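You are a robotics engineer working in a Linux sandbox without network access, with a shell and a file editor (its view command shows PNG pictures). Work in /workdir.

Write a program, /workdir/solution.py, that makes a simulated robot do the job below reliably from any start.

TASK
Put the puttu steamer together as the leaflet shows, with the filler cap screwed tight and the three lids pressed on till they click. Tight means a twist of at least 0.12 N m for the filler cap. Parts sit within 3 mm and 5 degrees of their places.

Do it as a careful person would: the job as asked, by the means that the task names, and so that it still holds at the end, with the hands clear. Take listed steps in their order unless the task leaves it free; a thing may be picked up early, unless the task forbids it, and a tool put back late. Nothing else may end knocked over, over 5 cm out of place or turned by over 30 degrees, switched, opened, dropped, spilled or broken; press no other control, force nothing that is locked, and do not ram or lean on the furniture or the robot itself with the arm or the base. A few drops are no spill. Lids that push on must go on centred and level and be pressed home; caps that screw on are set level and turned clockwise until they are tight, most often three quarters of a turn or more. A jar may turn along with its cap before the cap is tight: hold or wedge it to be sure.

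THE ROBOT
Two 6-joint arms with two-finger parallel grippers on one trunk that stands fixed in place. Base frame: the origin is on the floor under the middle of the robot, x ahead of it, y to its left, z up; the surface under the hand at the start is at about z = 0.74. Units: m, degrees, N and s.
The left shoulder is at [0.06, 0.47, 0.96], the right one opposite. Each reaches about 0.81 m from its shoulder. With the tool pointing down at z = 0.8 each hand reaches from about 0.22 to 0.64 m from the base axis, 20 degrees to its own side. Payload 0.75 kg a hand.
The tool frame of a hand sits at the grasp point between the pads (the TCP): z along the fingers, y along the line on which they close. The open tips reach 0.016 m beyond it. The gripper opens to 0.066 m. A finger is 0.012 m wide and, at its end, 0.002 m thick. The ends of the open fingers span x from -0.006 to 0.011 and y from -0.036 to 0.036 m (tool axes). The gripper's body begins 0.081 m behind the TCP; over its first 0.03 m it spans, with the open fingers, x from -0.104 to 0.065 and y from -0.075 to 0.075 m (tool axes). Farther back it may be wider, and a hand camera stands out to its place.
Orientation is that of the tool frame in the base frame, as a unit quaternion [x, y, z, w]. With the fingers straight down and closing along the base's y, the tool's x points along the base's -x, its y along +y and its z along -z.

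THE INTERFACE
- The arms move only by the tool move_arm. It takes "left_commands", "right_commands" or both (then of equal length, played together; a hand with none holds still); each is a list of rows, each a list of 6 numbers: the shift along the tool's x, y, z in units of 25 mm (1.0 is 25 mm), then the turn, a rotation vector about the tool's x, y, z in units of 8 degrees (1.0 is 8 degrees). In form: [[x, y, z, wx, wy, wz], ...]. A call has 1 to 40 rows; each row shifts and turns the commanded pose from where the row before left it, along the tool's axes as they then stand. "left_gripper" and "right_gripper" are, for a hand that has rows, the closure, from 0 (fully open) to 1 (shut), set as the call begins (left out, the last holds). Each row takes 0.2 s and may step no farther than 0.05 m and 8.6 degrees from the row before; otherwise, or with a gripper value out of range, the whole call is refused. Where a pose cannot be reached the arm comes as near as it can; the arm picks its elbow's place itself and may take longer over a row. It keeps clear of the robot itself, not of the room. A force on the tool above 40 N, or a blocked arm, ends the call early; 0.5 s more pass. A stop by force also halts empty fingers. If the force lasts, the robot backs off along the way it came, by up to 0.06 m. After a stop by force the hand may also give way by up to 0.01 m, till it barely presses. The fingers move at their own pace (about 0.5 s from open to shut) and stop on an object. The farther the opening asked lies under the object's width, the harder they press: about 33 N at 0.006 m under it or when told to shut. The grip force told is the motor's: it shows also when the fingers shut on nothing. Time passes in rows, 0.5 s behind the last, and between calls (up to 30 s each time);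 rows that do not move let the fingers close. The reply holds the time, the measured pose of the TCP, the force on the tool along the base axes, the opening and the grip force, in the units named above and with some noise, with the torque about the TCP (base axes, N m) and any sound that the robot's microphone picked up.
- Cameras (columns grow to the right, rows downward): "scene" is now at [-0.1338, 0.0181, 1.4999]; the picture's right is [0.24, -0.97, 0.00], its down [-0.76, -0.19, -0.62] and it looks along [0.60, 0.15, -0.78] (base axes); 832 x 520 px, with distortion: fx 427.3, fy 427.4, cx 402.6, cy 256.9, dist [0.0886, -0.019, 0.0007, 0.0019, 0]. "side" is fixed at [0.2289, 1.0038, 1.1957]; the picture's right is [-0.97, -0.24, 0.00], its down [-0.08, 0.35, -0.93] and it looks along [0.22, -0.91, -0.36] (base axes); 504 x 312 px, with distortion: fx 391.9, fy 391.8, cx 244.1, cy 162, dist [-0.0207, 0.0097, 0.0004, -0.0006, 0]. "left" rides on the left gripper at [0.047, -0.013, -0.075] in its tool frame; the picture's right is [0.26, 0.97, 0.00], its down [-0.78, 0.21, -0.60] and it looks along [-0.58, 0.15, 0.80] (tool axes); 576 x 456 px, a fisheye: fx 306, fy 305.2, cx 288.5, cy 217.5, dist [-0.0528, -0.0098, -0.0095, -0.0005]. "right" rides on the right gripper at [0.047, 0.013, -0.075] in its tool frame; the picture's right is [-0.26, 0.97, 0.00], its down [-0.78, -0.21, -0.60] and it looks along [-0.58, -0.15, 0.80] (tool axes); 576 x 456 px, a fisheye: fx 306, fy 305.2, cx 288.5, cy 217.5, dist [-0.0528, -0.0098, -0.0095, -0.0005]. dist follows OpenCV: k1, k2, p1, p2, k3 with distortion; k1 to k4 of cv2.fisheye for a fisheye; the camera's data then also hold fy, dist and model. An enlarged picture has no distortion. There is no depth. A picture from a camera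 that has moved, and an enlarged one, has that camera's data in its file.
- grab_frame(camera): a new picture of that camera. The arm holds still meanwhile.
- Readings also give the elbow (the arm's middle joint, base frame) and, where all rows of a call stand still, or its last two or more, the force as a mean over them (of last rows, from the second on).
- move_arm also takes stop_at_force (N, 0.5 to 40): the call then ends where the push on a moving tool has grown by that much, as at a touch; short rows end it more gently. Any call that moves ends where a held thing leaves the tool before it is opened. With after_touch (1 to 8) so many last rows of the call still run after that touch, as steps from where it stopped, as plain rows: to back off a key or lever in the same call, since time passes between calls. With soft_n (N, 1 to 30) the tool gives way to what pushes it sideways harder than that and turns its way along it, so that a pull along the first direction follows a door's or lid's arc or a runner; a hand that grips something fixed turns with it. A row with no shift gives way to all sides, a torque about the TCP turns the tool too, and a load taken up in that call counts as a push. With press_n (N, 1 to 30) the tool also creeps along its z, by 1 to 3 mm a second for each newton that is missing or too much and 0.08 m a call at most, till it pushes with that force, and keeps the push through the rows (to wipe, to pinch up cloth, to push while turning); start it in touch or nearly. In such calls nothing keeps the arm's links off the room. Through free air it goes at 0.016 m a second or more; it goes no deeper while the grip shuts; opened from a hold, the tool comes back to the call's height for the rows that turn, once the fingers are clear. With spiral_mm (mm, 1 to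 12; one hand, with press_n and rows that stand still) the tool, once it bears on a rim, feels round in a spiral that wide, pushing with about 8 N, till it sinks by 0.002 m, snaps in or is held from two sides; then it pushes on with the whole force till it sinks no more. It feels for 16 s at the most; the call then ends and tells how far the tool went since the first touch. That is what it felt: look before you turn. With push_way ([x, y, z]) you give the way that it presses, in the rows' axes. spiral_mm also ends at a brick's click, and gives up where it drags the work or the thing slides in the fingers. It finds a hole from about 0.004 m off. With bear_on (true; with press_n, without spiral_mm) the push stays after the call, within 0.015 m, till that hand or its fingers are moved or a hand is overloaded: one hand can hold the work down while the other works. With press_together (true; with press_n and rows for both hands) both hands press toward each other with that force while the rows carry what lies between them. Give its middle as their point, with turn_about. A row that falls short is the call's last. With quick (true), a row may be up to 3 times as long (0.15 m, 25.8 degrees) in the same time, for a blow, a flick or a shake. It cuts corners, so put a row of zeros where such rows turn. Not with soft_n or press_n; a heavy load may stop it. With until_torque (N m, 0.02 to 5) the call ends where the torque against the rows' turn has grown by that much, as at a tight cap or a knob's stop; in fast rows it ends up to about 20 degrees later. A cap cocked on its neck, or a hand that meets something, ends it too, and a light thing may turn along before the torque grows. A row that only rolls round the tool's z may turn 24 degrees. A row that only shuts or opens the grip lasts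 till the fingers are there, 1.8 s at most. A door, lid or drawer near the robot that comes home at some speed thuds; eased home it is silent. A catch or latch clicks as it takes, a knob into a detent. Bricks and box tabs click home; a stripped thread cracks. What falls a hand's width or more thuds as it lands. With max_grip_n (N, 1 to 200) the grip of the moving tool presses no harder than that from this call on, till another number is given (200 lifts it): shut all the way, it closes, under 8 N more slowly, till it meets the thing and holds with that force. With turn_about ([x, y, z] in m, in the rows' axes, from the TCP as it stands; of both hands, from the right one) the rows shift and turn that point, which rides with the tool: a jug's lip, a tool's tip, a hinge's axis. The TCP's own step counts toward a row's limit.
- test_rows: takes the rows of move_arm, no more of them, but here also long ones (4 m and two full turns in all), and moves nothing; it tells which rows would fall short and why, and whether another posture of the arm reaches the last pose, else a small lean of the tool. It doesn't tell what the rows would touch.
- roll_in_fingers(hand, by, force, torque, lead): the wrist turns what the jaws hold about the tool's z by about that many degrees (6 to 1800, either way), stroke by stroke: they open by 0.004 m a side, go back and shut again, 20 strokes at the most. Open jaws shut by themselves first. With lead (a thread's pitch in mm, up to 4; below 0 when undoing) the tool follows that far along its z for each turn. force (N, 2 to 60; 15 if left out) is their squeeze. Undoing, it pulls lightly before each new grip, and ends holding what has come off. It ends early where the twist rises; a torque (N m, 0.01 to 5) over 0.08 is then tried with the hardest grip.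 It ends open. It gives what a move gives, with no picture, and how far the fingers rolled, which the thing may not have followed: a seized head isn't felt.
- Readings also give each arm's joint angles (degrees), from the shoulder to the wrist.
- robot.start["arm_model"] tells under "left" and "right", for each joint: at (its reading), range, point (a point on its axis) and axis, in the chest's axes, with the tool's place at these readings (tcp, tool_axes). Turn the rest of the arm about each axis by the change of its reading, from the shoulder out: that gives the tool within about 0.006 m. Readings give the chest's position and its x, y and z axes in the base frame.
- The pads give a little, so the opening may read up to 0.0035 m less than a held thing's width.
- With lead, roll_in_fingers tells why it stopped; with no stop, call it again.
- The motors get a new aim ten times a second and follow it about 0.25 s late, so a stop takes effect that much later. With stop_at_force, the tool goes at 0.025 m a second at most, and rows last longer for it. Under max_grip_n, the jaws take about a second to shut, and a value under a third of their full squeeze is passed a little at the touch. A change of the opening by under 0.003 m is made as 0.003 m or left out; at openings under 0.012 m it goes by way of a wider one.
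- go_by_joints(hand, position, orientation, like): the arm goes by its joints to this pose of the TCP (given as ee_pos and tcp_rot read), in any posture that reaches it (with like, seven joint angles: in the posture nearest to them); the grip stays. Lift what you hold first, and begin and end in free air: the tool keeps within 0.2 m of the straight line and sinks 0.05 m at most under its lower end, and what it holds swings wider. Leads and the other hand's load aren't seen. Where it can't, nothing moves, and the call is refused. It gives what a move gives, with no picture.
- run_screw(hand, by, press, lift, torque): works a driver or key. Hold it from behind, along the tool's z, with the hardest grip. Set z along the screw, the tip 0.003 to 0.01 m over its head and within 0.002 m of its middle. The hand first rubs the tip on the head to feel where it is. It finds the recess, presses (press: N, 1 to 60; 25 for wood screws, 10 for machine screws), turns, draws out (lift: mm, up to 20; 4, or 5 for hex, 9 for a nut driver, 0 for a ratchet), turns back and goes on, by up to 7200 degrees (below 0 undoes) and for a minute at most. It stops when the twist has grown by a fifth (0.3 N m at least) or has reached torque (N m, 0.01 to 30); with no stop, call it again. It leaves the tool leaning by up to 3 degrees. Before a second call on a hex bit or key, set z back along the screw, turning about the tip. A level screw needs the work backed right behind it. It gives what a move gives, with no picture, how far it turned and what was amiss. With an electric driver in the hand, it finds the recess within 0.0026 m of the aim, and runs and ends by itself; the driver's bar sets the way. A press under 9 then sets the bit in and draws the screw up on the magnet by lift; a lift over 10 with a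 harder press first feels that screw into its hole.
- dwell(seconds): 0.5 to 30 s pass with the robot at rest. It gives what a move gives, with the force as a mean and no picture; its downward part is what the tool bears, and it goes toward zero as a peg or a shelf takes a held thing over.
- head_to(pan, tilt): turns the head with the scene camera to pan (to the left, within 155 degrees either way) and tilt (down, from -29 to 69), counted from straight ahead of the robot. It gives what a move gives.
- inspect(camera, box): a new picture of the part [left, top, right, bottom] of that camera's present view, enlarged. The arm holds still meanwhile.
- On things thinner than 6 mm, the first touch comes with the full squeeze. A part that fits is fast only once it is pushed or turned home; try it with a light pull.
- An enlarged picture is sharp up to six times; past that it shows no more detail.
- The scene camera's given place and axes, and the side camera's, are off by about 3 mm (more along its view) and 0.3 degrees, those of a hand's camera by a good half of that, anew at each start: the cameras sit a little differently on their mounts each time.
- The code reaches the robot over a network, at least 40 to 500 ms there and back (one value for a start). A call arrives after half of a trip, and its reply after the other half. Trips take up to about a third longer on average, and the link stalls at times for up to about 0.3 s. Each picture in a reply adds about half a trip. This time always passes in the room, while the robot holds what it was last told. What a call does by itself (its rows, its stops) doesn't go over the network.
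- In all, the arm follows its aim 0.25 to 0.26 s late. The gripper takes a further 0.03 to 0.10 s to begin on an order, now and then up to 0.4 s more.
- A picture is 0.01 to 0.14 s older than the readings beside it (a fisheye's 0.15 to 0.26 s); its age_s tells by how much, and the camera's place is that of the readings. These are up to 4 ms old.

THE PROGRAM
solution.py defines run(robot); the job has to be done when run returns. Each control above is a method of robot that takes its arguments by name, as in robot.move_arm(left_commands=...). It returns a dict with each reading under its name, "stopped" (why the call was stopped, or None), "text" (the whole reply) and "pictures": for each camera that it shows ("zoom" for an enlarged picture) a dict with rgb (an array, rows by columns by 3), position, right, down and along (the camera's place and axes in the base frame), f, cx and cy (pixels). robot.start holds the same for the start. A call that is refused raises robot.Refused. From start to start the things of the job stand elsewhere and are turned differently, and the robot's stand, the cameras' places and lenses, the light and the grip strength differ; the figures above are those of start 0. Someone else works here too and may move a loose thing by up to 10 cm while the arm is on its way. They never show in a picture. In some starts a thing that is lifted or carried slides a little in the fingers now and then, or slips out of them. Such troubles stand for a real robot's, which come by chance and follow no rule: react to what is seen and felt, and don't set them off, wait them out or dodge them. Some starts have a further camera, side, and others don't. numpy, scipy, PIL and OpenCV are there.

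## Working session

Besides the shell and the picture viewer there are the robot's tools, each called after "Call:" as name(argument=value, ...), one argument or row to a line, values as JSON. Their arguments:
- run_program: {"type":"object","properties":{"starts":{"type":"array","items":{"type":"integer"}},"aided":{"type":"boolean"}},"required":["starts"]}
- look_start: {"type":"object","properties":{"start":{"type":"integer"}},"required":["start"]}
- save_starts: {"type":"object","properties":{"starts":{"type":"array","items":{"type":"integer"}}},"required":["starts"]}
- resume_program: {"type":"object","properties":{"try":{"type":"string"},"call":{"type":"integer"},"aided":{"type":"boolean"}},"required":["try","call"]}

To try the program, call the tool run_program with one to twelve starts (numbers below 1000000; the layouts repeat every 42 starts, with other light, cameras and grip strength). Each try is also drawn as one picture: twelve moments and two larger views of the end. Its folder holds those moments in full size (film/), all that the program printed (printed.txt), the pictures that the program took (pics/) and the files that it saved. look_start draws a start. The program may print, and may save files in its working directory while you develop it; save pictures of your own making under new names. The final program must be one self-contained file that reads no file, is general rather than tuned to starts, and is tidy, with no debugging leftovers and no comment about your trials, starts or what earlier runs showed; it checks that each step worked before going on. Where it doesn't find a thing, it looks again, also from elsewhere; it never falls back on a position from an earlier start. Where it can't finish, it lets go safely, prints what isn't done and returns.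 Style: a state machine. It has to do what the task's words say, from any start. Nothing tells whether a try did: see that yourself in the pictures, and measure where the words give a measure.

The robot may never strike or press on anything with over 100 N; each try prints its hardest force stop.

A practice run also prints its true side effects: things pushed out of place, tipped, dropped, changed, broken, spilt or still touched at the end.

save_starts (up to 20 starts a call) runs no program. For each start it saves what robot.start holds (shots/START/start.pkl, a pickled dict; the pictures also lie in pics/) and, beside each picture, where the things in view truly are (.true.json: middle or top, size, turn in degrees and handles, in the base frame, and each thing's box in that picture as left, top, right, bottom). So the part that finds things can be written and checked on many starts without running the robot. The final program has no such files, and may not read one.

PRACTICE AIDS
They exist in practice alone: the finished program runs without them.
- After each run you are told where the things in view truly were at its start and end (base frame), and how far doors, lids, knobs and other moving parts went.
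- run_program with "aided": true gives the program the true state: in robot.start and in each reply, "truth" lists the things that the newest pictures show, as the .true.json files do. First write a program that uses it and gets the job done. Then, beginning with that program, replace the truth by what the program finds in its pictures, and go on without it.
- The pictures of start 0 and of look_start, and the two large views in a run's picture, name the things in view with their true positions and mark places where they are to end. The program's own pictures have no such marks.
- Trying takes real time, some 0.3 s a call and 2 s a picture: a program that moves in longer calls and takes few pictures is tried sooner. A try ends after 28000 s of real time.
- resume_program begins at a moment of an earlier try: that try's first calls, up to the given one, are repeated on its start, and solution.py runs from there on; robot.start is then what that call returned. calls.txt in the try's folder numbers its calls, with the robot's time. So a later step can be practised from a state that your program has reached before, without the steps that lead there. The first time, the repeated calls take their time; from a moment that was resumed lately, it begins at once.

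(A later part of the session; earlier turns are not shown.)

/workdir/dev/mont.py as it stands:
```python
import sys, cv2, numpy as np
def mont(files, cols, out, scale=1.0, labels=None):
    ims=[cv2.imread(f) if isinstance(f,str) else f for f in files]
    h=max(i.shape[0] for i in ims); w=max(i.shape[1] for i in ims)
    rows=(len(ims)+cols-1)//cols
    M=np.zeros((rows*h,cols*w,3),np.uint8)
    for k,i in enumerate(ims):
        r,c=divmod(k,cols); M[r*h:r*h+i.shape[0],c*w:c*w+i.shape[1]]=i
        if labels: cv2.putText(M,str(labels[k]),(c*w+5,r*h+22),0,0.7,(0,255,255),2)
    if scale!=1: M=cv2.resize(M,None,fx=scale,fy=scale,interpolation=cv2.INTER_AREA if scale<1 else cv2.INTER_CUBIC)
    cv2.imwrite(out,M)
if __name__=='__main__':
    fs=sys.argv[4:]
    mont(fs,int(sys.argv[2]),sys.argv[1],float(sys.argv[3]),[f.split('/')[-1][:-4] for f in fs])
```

```bash
cd /workdir
cut -c1-175 runs/023_start0/log.txt | grep -v "followed\|state .*\(carry\|align\|enter\|lower\|release\|check\|grasp\|approach\|hook\)\|settle\|pose\| way \|look True 0" | sed 's/  */ /g' | head -150
```

```text
 111 0.0 state replan [('ring', 0)] left cpu 0 wall 0
 116 259.0 grasp ring 0.0054 [ 0.42 0.31 0.38 0.11 0.26 -0.39]
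 120 266.6 seen [-0.19 0.57 45.72] [ 2.01 -0.22 47.61] 1.0793
 122 274.3 hook [2.09 5.46 0.66] [ 1.31 0.96 -1.39 0.18 0.01 0.14] [ 5.8 -4.2 -0.5]
 123 276.7 hook [-0.68 0.8 0.04] [-0.39 1.69 -1.98 0.16 0.23 0.13] [ 2.9 -2. -1. ]
 124 280.0 hook [-0.26 -0.74 -3.05] [0.11 0.96 1.4 0.13 0.01 0.15] [-2.7 2.3 -1.5]
 128 283.8 CHECK ring [ 0.75 0.64 -0.72] 0.7889
 128 283.8 state choose [('ring', 1)] left cpu 4 wall 58
 128 283.8 plans [(1.0, 'left', array([0.3 , 0.33, 0.75]), 0)]
 133 299.4 grasp ring 0.0051 [ 0.18 0.7 0.21 0.2 0.08 -0.2 ]
 137 307.7 seen [ 0.26 -0.54 43.07] [ 0.81 0.98 43.83] 0.4592
 139 316.2 hook [-4.39 0.32 0.28] [ 0.11 -0.47 -1.73 0.06 0.03 0.09] [ 2.6 -2.5 -0.6]
 140 318.5 hook [-0.01 0.07 0.94] [-0.94 0.03 -1.12 0.18 0.19 -0.13] [ 2. -3.2 -0.8]
 141 321.8 hook [ 0.43 -0.47 -2.2 ] [-1.31 -0.32 2.27 -0.04 0.07 -0.11] [-3.5 3.6 -0.5]
 145 325.7 CHECK ring [ 0.51 -0.47 -0.87] 0.464
 145 325.7 state choose [('ring', 2)] left cpu 8 wall 114
 145 325.7 plans [(1.1, 'left', array([0.29, 0.24, 0.75]), 0)]
 149 337.5 grasp ring 0.0051 [-0.86 0.31 0.39 -0.02 0.13 -0.33]
 153 344.3 seen [ 0.06 1.19 38.08] [-1.63 1.43 38.76] 0.3444
 155 352.3 hook [-0.61 -4.72 -0.87] [ 0.28 -0.28 -2.87 0.02 0.11 -0.1 ] [ 1. -0.6 -2.2]
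 156 354.6 hook [ 1.03 -0.36 2.42] [ 0.88 -1.06 0.33 -0.37 -0.15 0.02] [ 2.5 -2.1 0. ]
 157 357.9 hook [ 0.51 0.63 -4.07] [ 0.31 -1.06 0.37 -0.17 -0.16 -0.2 ] [ 2.6 -2.6 -0.3]
 161 361.7 CHECK ring [-0.22 -0.7 -0.46] 0.221
 161 361.7 state choose [('tube', 0)] left cpu 13 wall 189
 161 361.7 plans [(3.2, 'left', array([ 0.55, -0.05, 0.75]), -46)]
 165 375.6 grasp tube 0.049 [-0.75 0.45 0.42 0.2 0.11 -0.21]
 169 382.4 seen [ 0.75 -0.14 27.52] [-0.35 -1.28 27.77] 0.5196
 172 391.3 enter 13.4 [-1.54 -0.3 4.15] [ 3.3 -2.2 -1.2]
 173 393.8 lower -2.0 [ 1.01 -4.1 0.86] [ 4.1 -2.7 2.1]
 177 397.6 CHECK tube [-0.17 -0.11 -0.04] 0.4762
 177 397.6 state choose [('tube', 1)] left cpu 16 wall 274
 177 397.6 plans [(3.0, 'right', array([ 0.52, -0.13, 0.75]), -30)]
 183 417.8 grasp tube 0.049 [ 0.03 0.43 2.9 0.1 -0.13 -0.05]
 187 425.2 seen [-0.15 -0.95 21.26] [ 0.47 -0.95 21.19] 0.2986
 189 432.4 lower -2.0 [-0.86 1.5 -0.09] [ 0.9 0.3 -1.3]
 191 436.2 state choose [('tube', 1)] right cpu 18 wall 346
 191 436.2 plans [(0.8, 'left', array([ 0.33, -0.05, 0.75]), -30)]
 196 451.7 grasp tube 0.0493 [ 1.03 0.58 -0.41 0.24 -0.11 0.3 ]
 200 458.5 seen [ 1.08 0.78 33.78] [ 0.58 0.44 34.09] 0.5183
 202 465.8 enter 13.4 [ 0.24 -0.94 4.33] [ 3.6 -3.1 -1.7]
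 203 468.1 lower -2.0 [ 1.04 -1.86 0.58] [-1.3 0.5 1.9]
 207 471.9 CHECK tube [ 0.43 -0.35 0.14] 0.181
 207 471.9 state choose [('tube', 2)] left cpu 22 wall 420
 207 471.9 plans [(3.0, 'right', array([ 0.53, -0.28, 0.75]), -30)]
 212 489.6 grasp tube 0.049 [-1.08 0.4 -0.69 0.02 0.06 -0.23]
 216 497.4 seen [-1.29 0.7 20.8 ] [-0.14 -0.47 21.2 ] 0.593
 218 504.5 lower -2.0 [-1.15 1.65 0.2 ] [-0.6 1.1 -0.7]
 220 508.4 state choose [('tube', 2)] right cpu 24 wall 488
 220 508.4 plans [(0.9, 'left', array([ 0.33, -0.05, 0.75]), -30)]
 225 524.6 grasp tube 0.0493 [-0.4 -0.41 0.45 -0.11 -0.08 -0.27]
 229 532.0 seen [-0.07 2. 30.66] [ 1.03 0.96 31.41] 0.4525
 231 539.5 enter 13.4 [-1.48 1.58 5.37] [ 1.8 -1.1 -1. ]
 232 542.0 lower -2.0 [ 1.13 -2.21 0.86] [ 1.3 -1.5 3.2]
 236 545.8 CHECK tube [ 0.19 -1.32 0.34] 0.171
 236 545.8 state choose [('sleeve', 0)] left cpu 28 wall 572
 236 545.8 plans [(4.2, 'left', array([ 0.41, -0.03, 0.75]), -22)]
 240 563.8 grasp sleeve 0.0581 [ 0.57 -0.81 2.11 -0.27 -0.2 -0.12]
 244 572.1 seen [ 0.56 -0.96 120.9 ] [ 1.32 -1.44 121.81] 0.3245
 247 581.7 hook [-2.45 3.03 1.88] [ 0.59 -1.1 -2.56 0.07 0.19 -0.1 ] [ 3.8 -5.3 0.3]
 250 585.4 hook [ 2.93 -2.71 1.82] [ 0.27 0.33 -2.59 0.19 0.22 0.24] [ 3.7 -4. 0.2]
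 253 590.0 hook [ 2.57 -1.85 -7.28] [-0.37 1.14 0.73 0.15 0.05 0.08] [-0.2 0.2 -1.7]
 256 593.5 hook [ 0.53 0.23 -13.59] [0.25 0.15 0.41 0.07 0.05 0.14] [ 1.3 -1.7 -0.6]
 259 597.5 lower 69.408 [ 0.59 -0.68 71.61] [ 0.2 -0.2 -1. ]
 260 600.2 lower 49.6074 [ 0.68 0.33 46.74] [ 5.7 -5.9 -0.1]
 261 603.7 lower 18.0 [ 0.39 -0.84 15.59] [ 4.2 -5.2 -0.3]
 265 608.3 CHECK sleeve [-0.1 -0.36 -0.4 ] 0.3428
 265 608.3 state choose [('sleeve', 1)] left cpu 35 wall 713
 265 608.3 plans [(3.4, 'left', array([ 0.42, -0.13, 0.75]), -38)]
 269 622.7 grasp sleeve 0.0581 [ 0.55 -0.61 3.12 -0.2 -0.17 -0.12]
 273 631.1 look True 1 0.92/788 sleeve 0.97/165 tube 1.00/40 | 0.93/1024 sleeve 0.29/31 tube 0.94/199 u 1.7 low:
 273 631.1 look True 3 0.92/789 sleeve 0.97/165 tube 1.00/40 | 0.93/1027 sleeve 0.29/31 tube 0.94/199 u 1.6 low:
 273 631.1 seen [ 0.95 -0.91 121.63] [ 1.09 -0.57 122.18] 0.2364
 275 642.2 hook [0.29 5.33 1.89] [-0.24 -0.01 -2.53 0.15 0.24 -0.14] [ 0.9 -0.4 -2.2]
 278 646.0 hook [ 1.02 -2.67 3.4 ] [-0.06 1.56 -1.01 0.25 0.22 0.04] [-1.2 2.3 -2.5]
 281 650.5 hook [ 0.07 -3.6 -5.84] [-0.16 0.45 2.16 -0.08 -0.01 0.33] [ 0.9 -4.9 0.6]
 284 654.4 hook [ 0.58 0.5 -14.65] [ 0.04 0.5 -0.65 0.21 0.15 0.12] [ 1.5 -5.3 1.1]
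 287 658.3 lower 68.353 [ 0.98 0.09 67.38] [ 0.4 1.4 -2.8]
 288 661.0 lower 45.3807 [ 0.55 -0.39 42.91] [ 2.2 -5. -1. ]
 289 663.8 lower 20.9127 [ 0.95 -0.02 19.31] [ 0.7 1.4 -0.8]
 290 666.9 lower -2.0 [ 0.76 -1.04 0.76] [ 4.8 -9.3 3.2]
 294 671.9 CHECK sleeve [-0.49 0.15 0.22] 0.6735
 294 671.9 state choose [('sleeve', 2)] left cpu 42 wall 872
 294 671.9 plans [(3.4, 'right', array([ 0.43, -0.27, 0.75]), -30)]
 299 689.8 grasp sleeve 0.0588 [ 0.4 -0.11 -0.47 -0.01 -0.28 -0.12]
 303 695.9 seen [-0.77 0.81 20.9 ] [-0.42 1.09 20.96] 0.7318
 305 703.1 lower -2.0 [0.93 0.5 0.91] [-2.3 -2.8 0.4]
 307 707.0 state choose [('sleeve', 2)] right cpu 45 wall 933
 307 707.0 plans [(1.1, 'left', array([ 0.37, -0.05, 0.75]), -30)]
 313 726.9 grasp sleeve 0.0588 [-0.01 0.66 1.29 0.13 0.1 -0.16]
 317 735.7 seen [ 0.3 -0.92 117.81] [ 0.1 -0.24 118.19] 0.836
 320 745.9 hook [-0.71 -5.35 6.7 ] [-0.19 -0.13 2.3 -0.36 -0.29 -0.16] [ 5.1 -5. 3.9]
 323 749.7 hook [1.01 2.66 5.4 ] [ 0.84 -0.15 1.01 -0.37 -0.39 -0.09] [ 1.4 -1. 0.3]
 326 754.2 hook [ 1.34 3.79 -8.07] [ 0.29 0.6 -0.08 -0.08 -0.13 -0.16] [ 2.7 -2.7 1.2]
 329 757.8 hook [ 1.09 -0.36 -12.09] [ 0.52 0.85 1.9 -0.29 -0.25 -0.04] [ 1.9 -2.3 1.8]
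 332 761.7 lower 70.9122 [ 0.93 0.96 68.61] [ 0.6 0.1 -1.2]
 333 764.4 lower 46.6057 [-0.08 0.92 44.18] [ 2.6 -4.1 -0.2]
 334 767.1 lower 22.1755 [ 0.1 1.4 19.8] [ 0. 1. -1.8]
 335 770.2 lower -2.0 [-0.66 -1.76 0.77] [ 0.8 -1.9 2. ]
 339 775.1 CHECK sleeve [-1.38 0.01 1.31] 0.1941
 339 775.1 state choose [('sieve', 0)] left cpu 51 wall 1099
 339 775.1 plans [(3.4, 'left', array([0.3 , 0.5 , 0.75]), -30)]
 343 790.3 grasp sieve 0.0099 [-0.01 -0.51 -0.18 -0.05 0.19 -0.15]
 347 799.4 seen [ 1.96 0.88 154.71] [ 2.25 1.05 154.47] 0.7837
 352 812.2 enter 136.6 [ 1.51 1.12 129.81] [ 6.2 -3.8 2.7]
 353 814.9 lower 107.8084 [ 0.62 0.59 106.91] [ 4.9 -3.2 2.2]
 354 817.6 lower 84.9061 [ 0.36 -0.27 85.34] [ 1.2 0.3 -1.1]
 355 820.4 lower 63.344 [-0.59 1.41 59.84] [ 2.2 -1.6 -1.1]
 356 823.1 lower 37.8379 [ 0.16 1.06 33.61] [ 2.8 -2.4 -1.2]
 357 825.7 lower 24.0 [ 1.77 0.46 26.95] [ 1.7 -0.9 0.9]
 361 830.9 CHECK sieve [ 1.28 0.23 -0.22] 0.5422
 361 830.9 state choose [('sieve', 1)] left cpu 57 wall 1195
 361 830.9 plans [(3.2, 'left', array([0.44, 0.54, 0.75]), -30)]
 365 846.1 grasp sieve 0.0099 [ 0.85 0.12 -0.02 0.04 -0.01 0.04]
 369 855.6 seen [ 0.04 0.36 149.52] [ -0.86 1.92 151.23] 0.4676
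 372 864.4 enter 136.6 [ 1.14 0.95 128.66] [-4. 3.9 -6.2]
 373 867.1 lower 106.6598 [ 1.06 -0.24 107.2 ] [ 4.1 -3.1 3.1]
 374 869.8 lower 85.2048 [ 1.39 0.09 87.07] [-1.9 0.1 -2.5]
 375 872.5 lower 65.0656 [ 0.89 0.58 62.3 ] [ 2.9 -2.2 -0.3]
 376 875.2 lower 40.3025 [ 0.09 1.15 38. ] [ 3.1 -2.6 0.4]
 377 878.0 lower 24.0 [ 1.22 0.75 21. ] [ 2.8 -1.9 -1.3]
 381 883.2 CHECK sieve [ 1.28 -0.02 -0.4 ] 0.1329
 381 883.2 state choose [('sieve', 2)] left cpu 63 wall 1314
 381 883.2 plans [(2.9, 'left', array([0.54, 0.52, 0.75]), -30)]
 385 899.8 grasp sieve 0.0095 [ 0.91 -0.51 -0.99 0.13 0.1 0.27]
 389 908.5 seen [ 1.64 -1.37 151.89] [ 2.46 -0.63 152.01] 0.6416
 391 915.8 enter 136.6 [ 0.85 -0.35 129.35] [-1.6 1.4 -2.7]
 392 918.5 lower 107.3545 [ 0.22 -0.96 107.69] [ 5. -2.8 2.1]
 393 921.2 lower 85.6887 [ 0.45 -1.5 88.53] [ 3.1 -1.3 1.7]
 394 924.0 lower 66.5339 [ 0.31 -0.66 64.37] [ 1.1 -0.1 -1.3]
 395 926.7 lower 42.3655 [ 1.22 -1.72 43.67] [ 2.7 -2.4 0.2]
 396 929.8 lower 24.0 [-1.01 1.12 20.86] [-0.4 0.3 -2.2]
 400 935.0 CHECK sieve [-0.39 0.49 -0.74] 0.1101
 400 935.0 state choose [('lid', 0)] left cpu 70 wall 1412
 400 935.0 plans [(0.8, 'left', array([0.28, 0.01, 0.75]), -20)]
 406 954.0 grasp lid 0.0143 [ 0.84 0.55 0.11 -0.16 -0.22 0.18]
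 410 962.4 seen [ 2.31 -0.62 24.25] [ 1.85 -0.3 24.84] 1.3885
 412 970.4 hook [-3.92 4.45 -0.04] [-0.84 -0.03 -4.4 0.28 0.56 -0.12] [ 1.1 -1.7 -1.1]
 415 974.2 hook [ 1.1 -1.68 2.83] [-0.72 0.46 -1.58 0.17 0.35 0.09] [ 2. -0.6 -0.2]
 418 978.9 hook [ 0.62 -1.35 -3.98] [-1.34 0.67 0.03 0.14 0.09 -0.06] [-7.5 4.4 -4.1]
 421 982.2 hook [-0.29 -0.56 -5.5 ] [-0.1 -0.61 -1.5 -0.02 0.06 -0. ] [0.2 0.8 0.1]
 423 982.2 state press [('lid', 0)] left cpu 73 wall 1532
 424 985.2 press 4 [-0.27 -0.01 1.22] [ 7.6 -5.3 11.7] ['stopped', 'text', 't', 'chest position', 'chest axes', 'head pan, tilt', 'pictures'] -10.0]
chest position: [-0.0, 0.0001, 0.96]
chest axes: [[1.0, 0.0, 0.0002], [0.0, 1.0, 0.0001], [-0.0002, -0.0001, 1.0]]
head pan, tilt: [9.8, 51.2]
 425 986.9 press 8 [-0.73 0.09 1.32] [ 5.9 -4.6 13.9] ['stopped', 'text', 't', 'chest position', 'chest axes', 'head pan, tilt', 'pictures'] -10.0]
chest position: [-0.0001, -0.0, 0.96]
chest axes: [[1.0, 0.0, 0.0002], [0.0, 1.0, 0.0001], [-0.0002, -0.0001, 1.0]]
head pan, tilt: [9.8, 51.2]
 426 988.6 press 12 [-0.83 0.77 1.3 ] [ 3.4 -4.2 14.6] ['stopped', 'text', 't', 'chest position', 'chest axes', 'head pan, tilt', 'pictures'] -10.0]
```

```bash
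cd /workdir; awk '$1>=425 && $1 ~ /^[0-9]+$/' runs/023_start0/log.txt | cut -c1-150 | grep -v followed | sed "s/\['stopped.*//"; ls runs/023_start0/pics/*.png | tail -16 | xargs -n1 basename | tr '\n' ' '; cd runs/023_start0/pics; python3 /workdir/dev/mont.py /workdir/tmp/m.png 3 0.7 $(ls *zoom.png | tail -7 | head -6)
```

```text
 425  986.9 press 8 [-0.73  0.09  1.32] [ 5.9 -4.6 13.9] 
 426  988.6 press 12 [-0.83  0.77  1.3 ] [ 3.4 -4.2 14.6] 
 427  990.3 press 16 [-1.03  1.74  0.9 ] [ 2.2 -2.5 16.5] 
 428  992.0 HEARD heard: snap
 428  992.0 press 20 [-1.43  2.58  0.02] [ 4.  -3.1 19.8] 
 429  993.7 press 25 [-1.53  2.74 -0.11] [ 5.1 -4.2 26.2] 
 430  995.4 press 30 [-1.87  3.63 -0.18] [ 3.6 -3.3 28.5] 
 431  997.1 press 35 [-1.87  4.15 -0.25] [ 7.3 -6.3 35.4] 
 431  997.1 TROUBLE the lid doesn't click
 431  997.1 state recover [('lid', 0)] left cpu 73 wall 1581
 433 1001.4 state carry [('lid', 0)] left cpu 73 wall 1593
 433 1001.4 way 0.1327 [ -34.22   39.62   48.92  -10.2    76.12 -135.43] 0.0
 434 1004.2 state align [('lid', 0)] left cpu 73 wall 1598
 436 1004.2 look False 0 0.89/507 lid 0.80/99 tube 0.00/0 | 0.81/1263 lid 0.87/161 tube 0.18/94 u 3.2 low:tube 0.18/94,sleeve 0.59/128,sieve 0.50/55
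 436 1004.2 look False 1 0.89/516 lid 0.81/98 tube 0.78/9 | 0.81/1311 lid 0.88/161 tube 0.26/89 u 3.3 low:tube 0.32/98,sleeve 0.58/186,sieve 0.50/55
 436 1004.2 look False 3 0.88/513 lid 0.81/98 tube 0.50/14 | 0.86/1291 lid 0.87/161 tube 0.55/51 u 2.6 low:tube 0.53/65,sieve 0.50/55
 436 1004.2 TROUBLE the lid is not seen in the hand
 436 1004.2 state recover [('lid', 0)] left cpu 77 wall 1606
 438 1013.0 state carry [('lid', 0)] left cpu 77 wall 1614
 438 1013.0 way 1.2427 [ -32.08   48.84   33.11  -15.65   91.67 -106.49] 0.0
 439 1016.0 state align [('lid', 0)] left cpu 77 wall 1618
 441 1016.0 look False 0 0.83/526 lid 0.64/97 tube 0.00/0 | 0.81/1247 lid 0.84/159 tube 0.20/98 u 2.7 low:tube 0.20/98,sieve 0.41/61
 441 1016.0 look False 1 0.85/527 lid 0.72/99 tube 0.00/0 | 0.82/1243 lid 0.84/159 tube 0.29/102 u 2.4 low:tube 0.29/102,sleeve 0.56/118,sieve 0.41/61
 441 1016.0 look False 3 0.86/526 lid 0.71/99 tube 0.00/0 | 0.82/1287 lid 0.83/160 tube 0.23/96 u 1.9 low:tube 0.23/96,sieve 0.41/61
 441 1016.0 TROUBLE the lid is not seen in the hand
 441 1016.0 state review [('lid', 0)] left cpu 81 wall 1626
453_zoom.png 456_left.png 463_left.png 464_zoom.png 467_left.png 468_zoom.png 470_left.png 471_zoom.png 473_left.png 474_zoom.png 476_left.png 477_zoom.png 490_left.png 491_zoom.png 495_left.png 496_zoom.png 
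```

View /workdir/tmp/m.png

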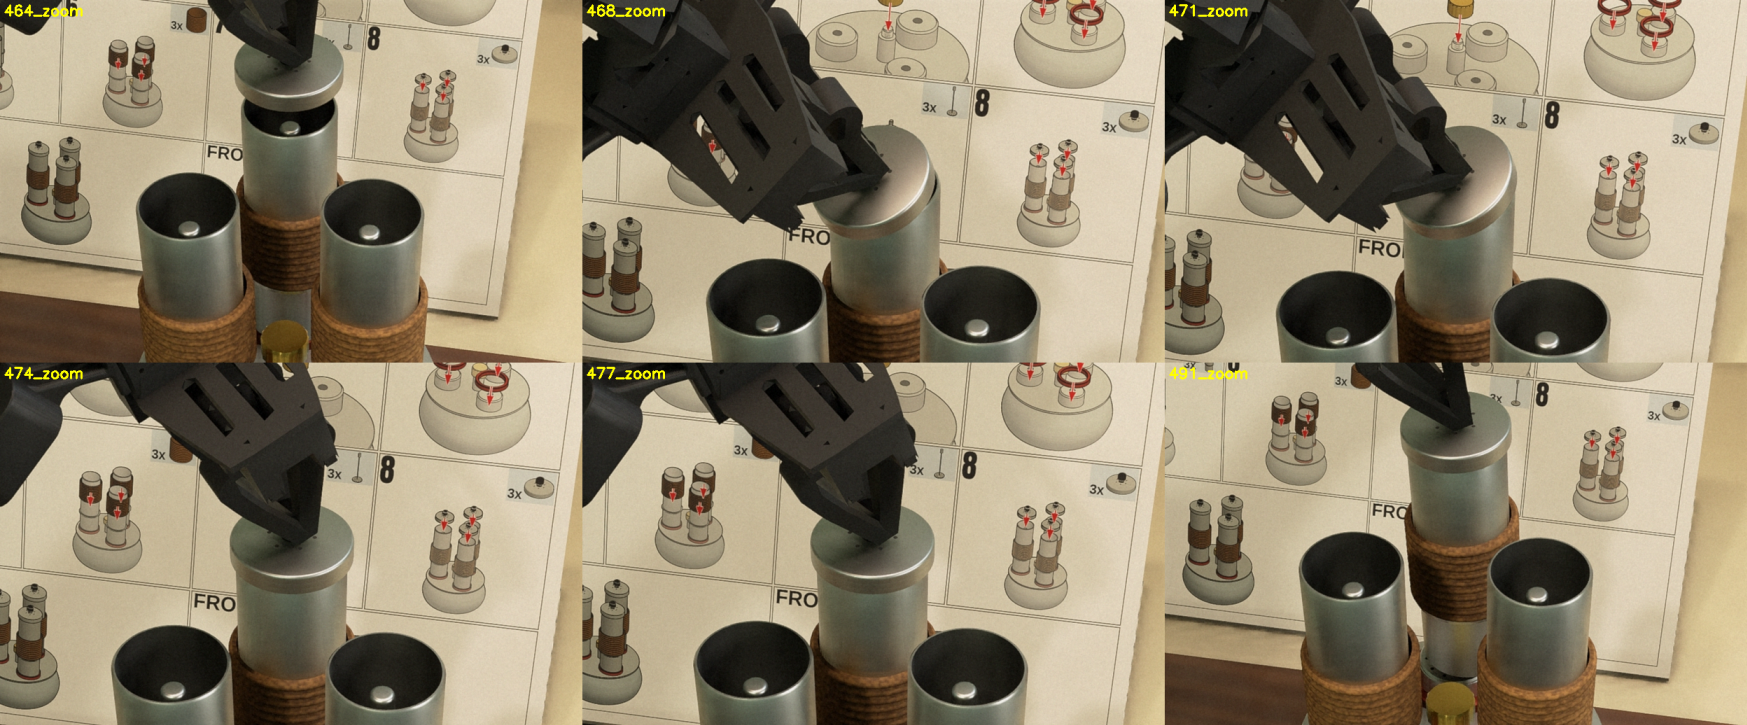

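```bash
cd /workdir; grep -A3 "^ 428" runs/023_start0/log.txt | cut -c1-260 | head -8; grep "state" runs/014_start0/log.txt | awk '{print $1,$2,$4,$(NF-2),$NF}' | tr '\n' ';'; echo; grep -h HEARD runs/*/log.txt | awk '{$1="";$2="";print}' | sort | uniq -c
```

```text
 428  992.0 HEARD heard: snap
 428  992.0 press 20 [-1.43  2.58  0.02] [ 4.  -3.1 19.8] ['stopped', 'text', 't', 'chest position', 'chest axes', 'head pan, tilt', 'heard', 'pictures']  position: [-0.0001, -0.0, 0.96]
chest axes: [[1.0, 0.0, 0.0003], [0.0, 1.0, 0.0002], [-0.0003, -0.0002, 1.0]]
head pan, tilt: [9.8, 51.2]
heard: snap
0 0.0 survey 1 0;31 61.5 choose 16 143;31 61.5 approach 16 143;33 65.6 grasp 17 152;36 73.9 carry 17 168;37 78.2 align 17 177;40 83.0 enter 18 193;41 85.5 lower 18 197;42 87.8 release 18 205;44 91.8 check 18 213;46 91.8 choose 19 220;46 91.8 approach 19 220;48 97.1 grasp 19 230;51 105.5 carry 19 243;52 111.2 align 20 255;64 133.1 enter 22 305;66 138.1 start_thread 22 323;67 139.6 screw 22 330;69 149.0 regrip 22 368;77 163.6 screw 23 397;79 176.8 regrip 23 450;86 189.5 screw 23 477;88 201.6 regrip 23 528;95 213.8 screw 24 558;103 232.8 release 24 653;106 237.7 check 24 665;108 237.7 choose 26 673;108 237.7 approach 26 673;111 246.4 grasp 27 687;116 261.6 review 27 736;
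      1   HEARD heard: snap
```

```bash
cd /workdir && ls && wc -l src/*.py
```

```text
dev
pics
runs
shots
solution.py
src
src_old
start0
tmp
  163 src/10_math.py
  129 src/20_parts.py
  207 src/30_vision.py
  261 src/40_arm.py
  224 src/50_scene.py
  182 src/60_plan.py
  509 src/70_job.py
 1675 total
```

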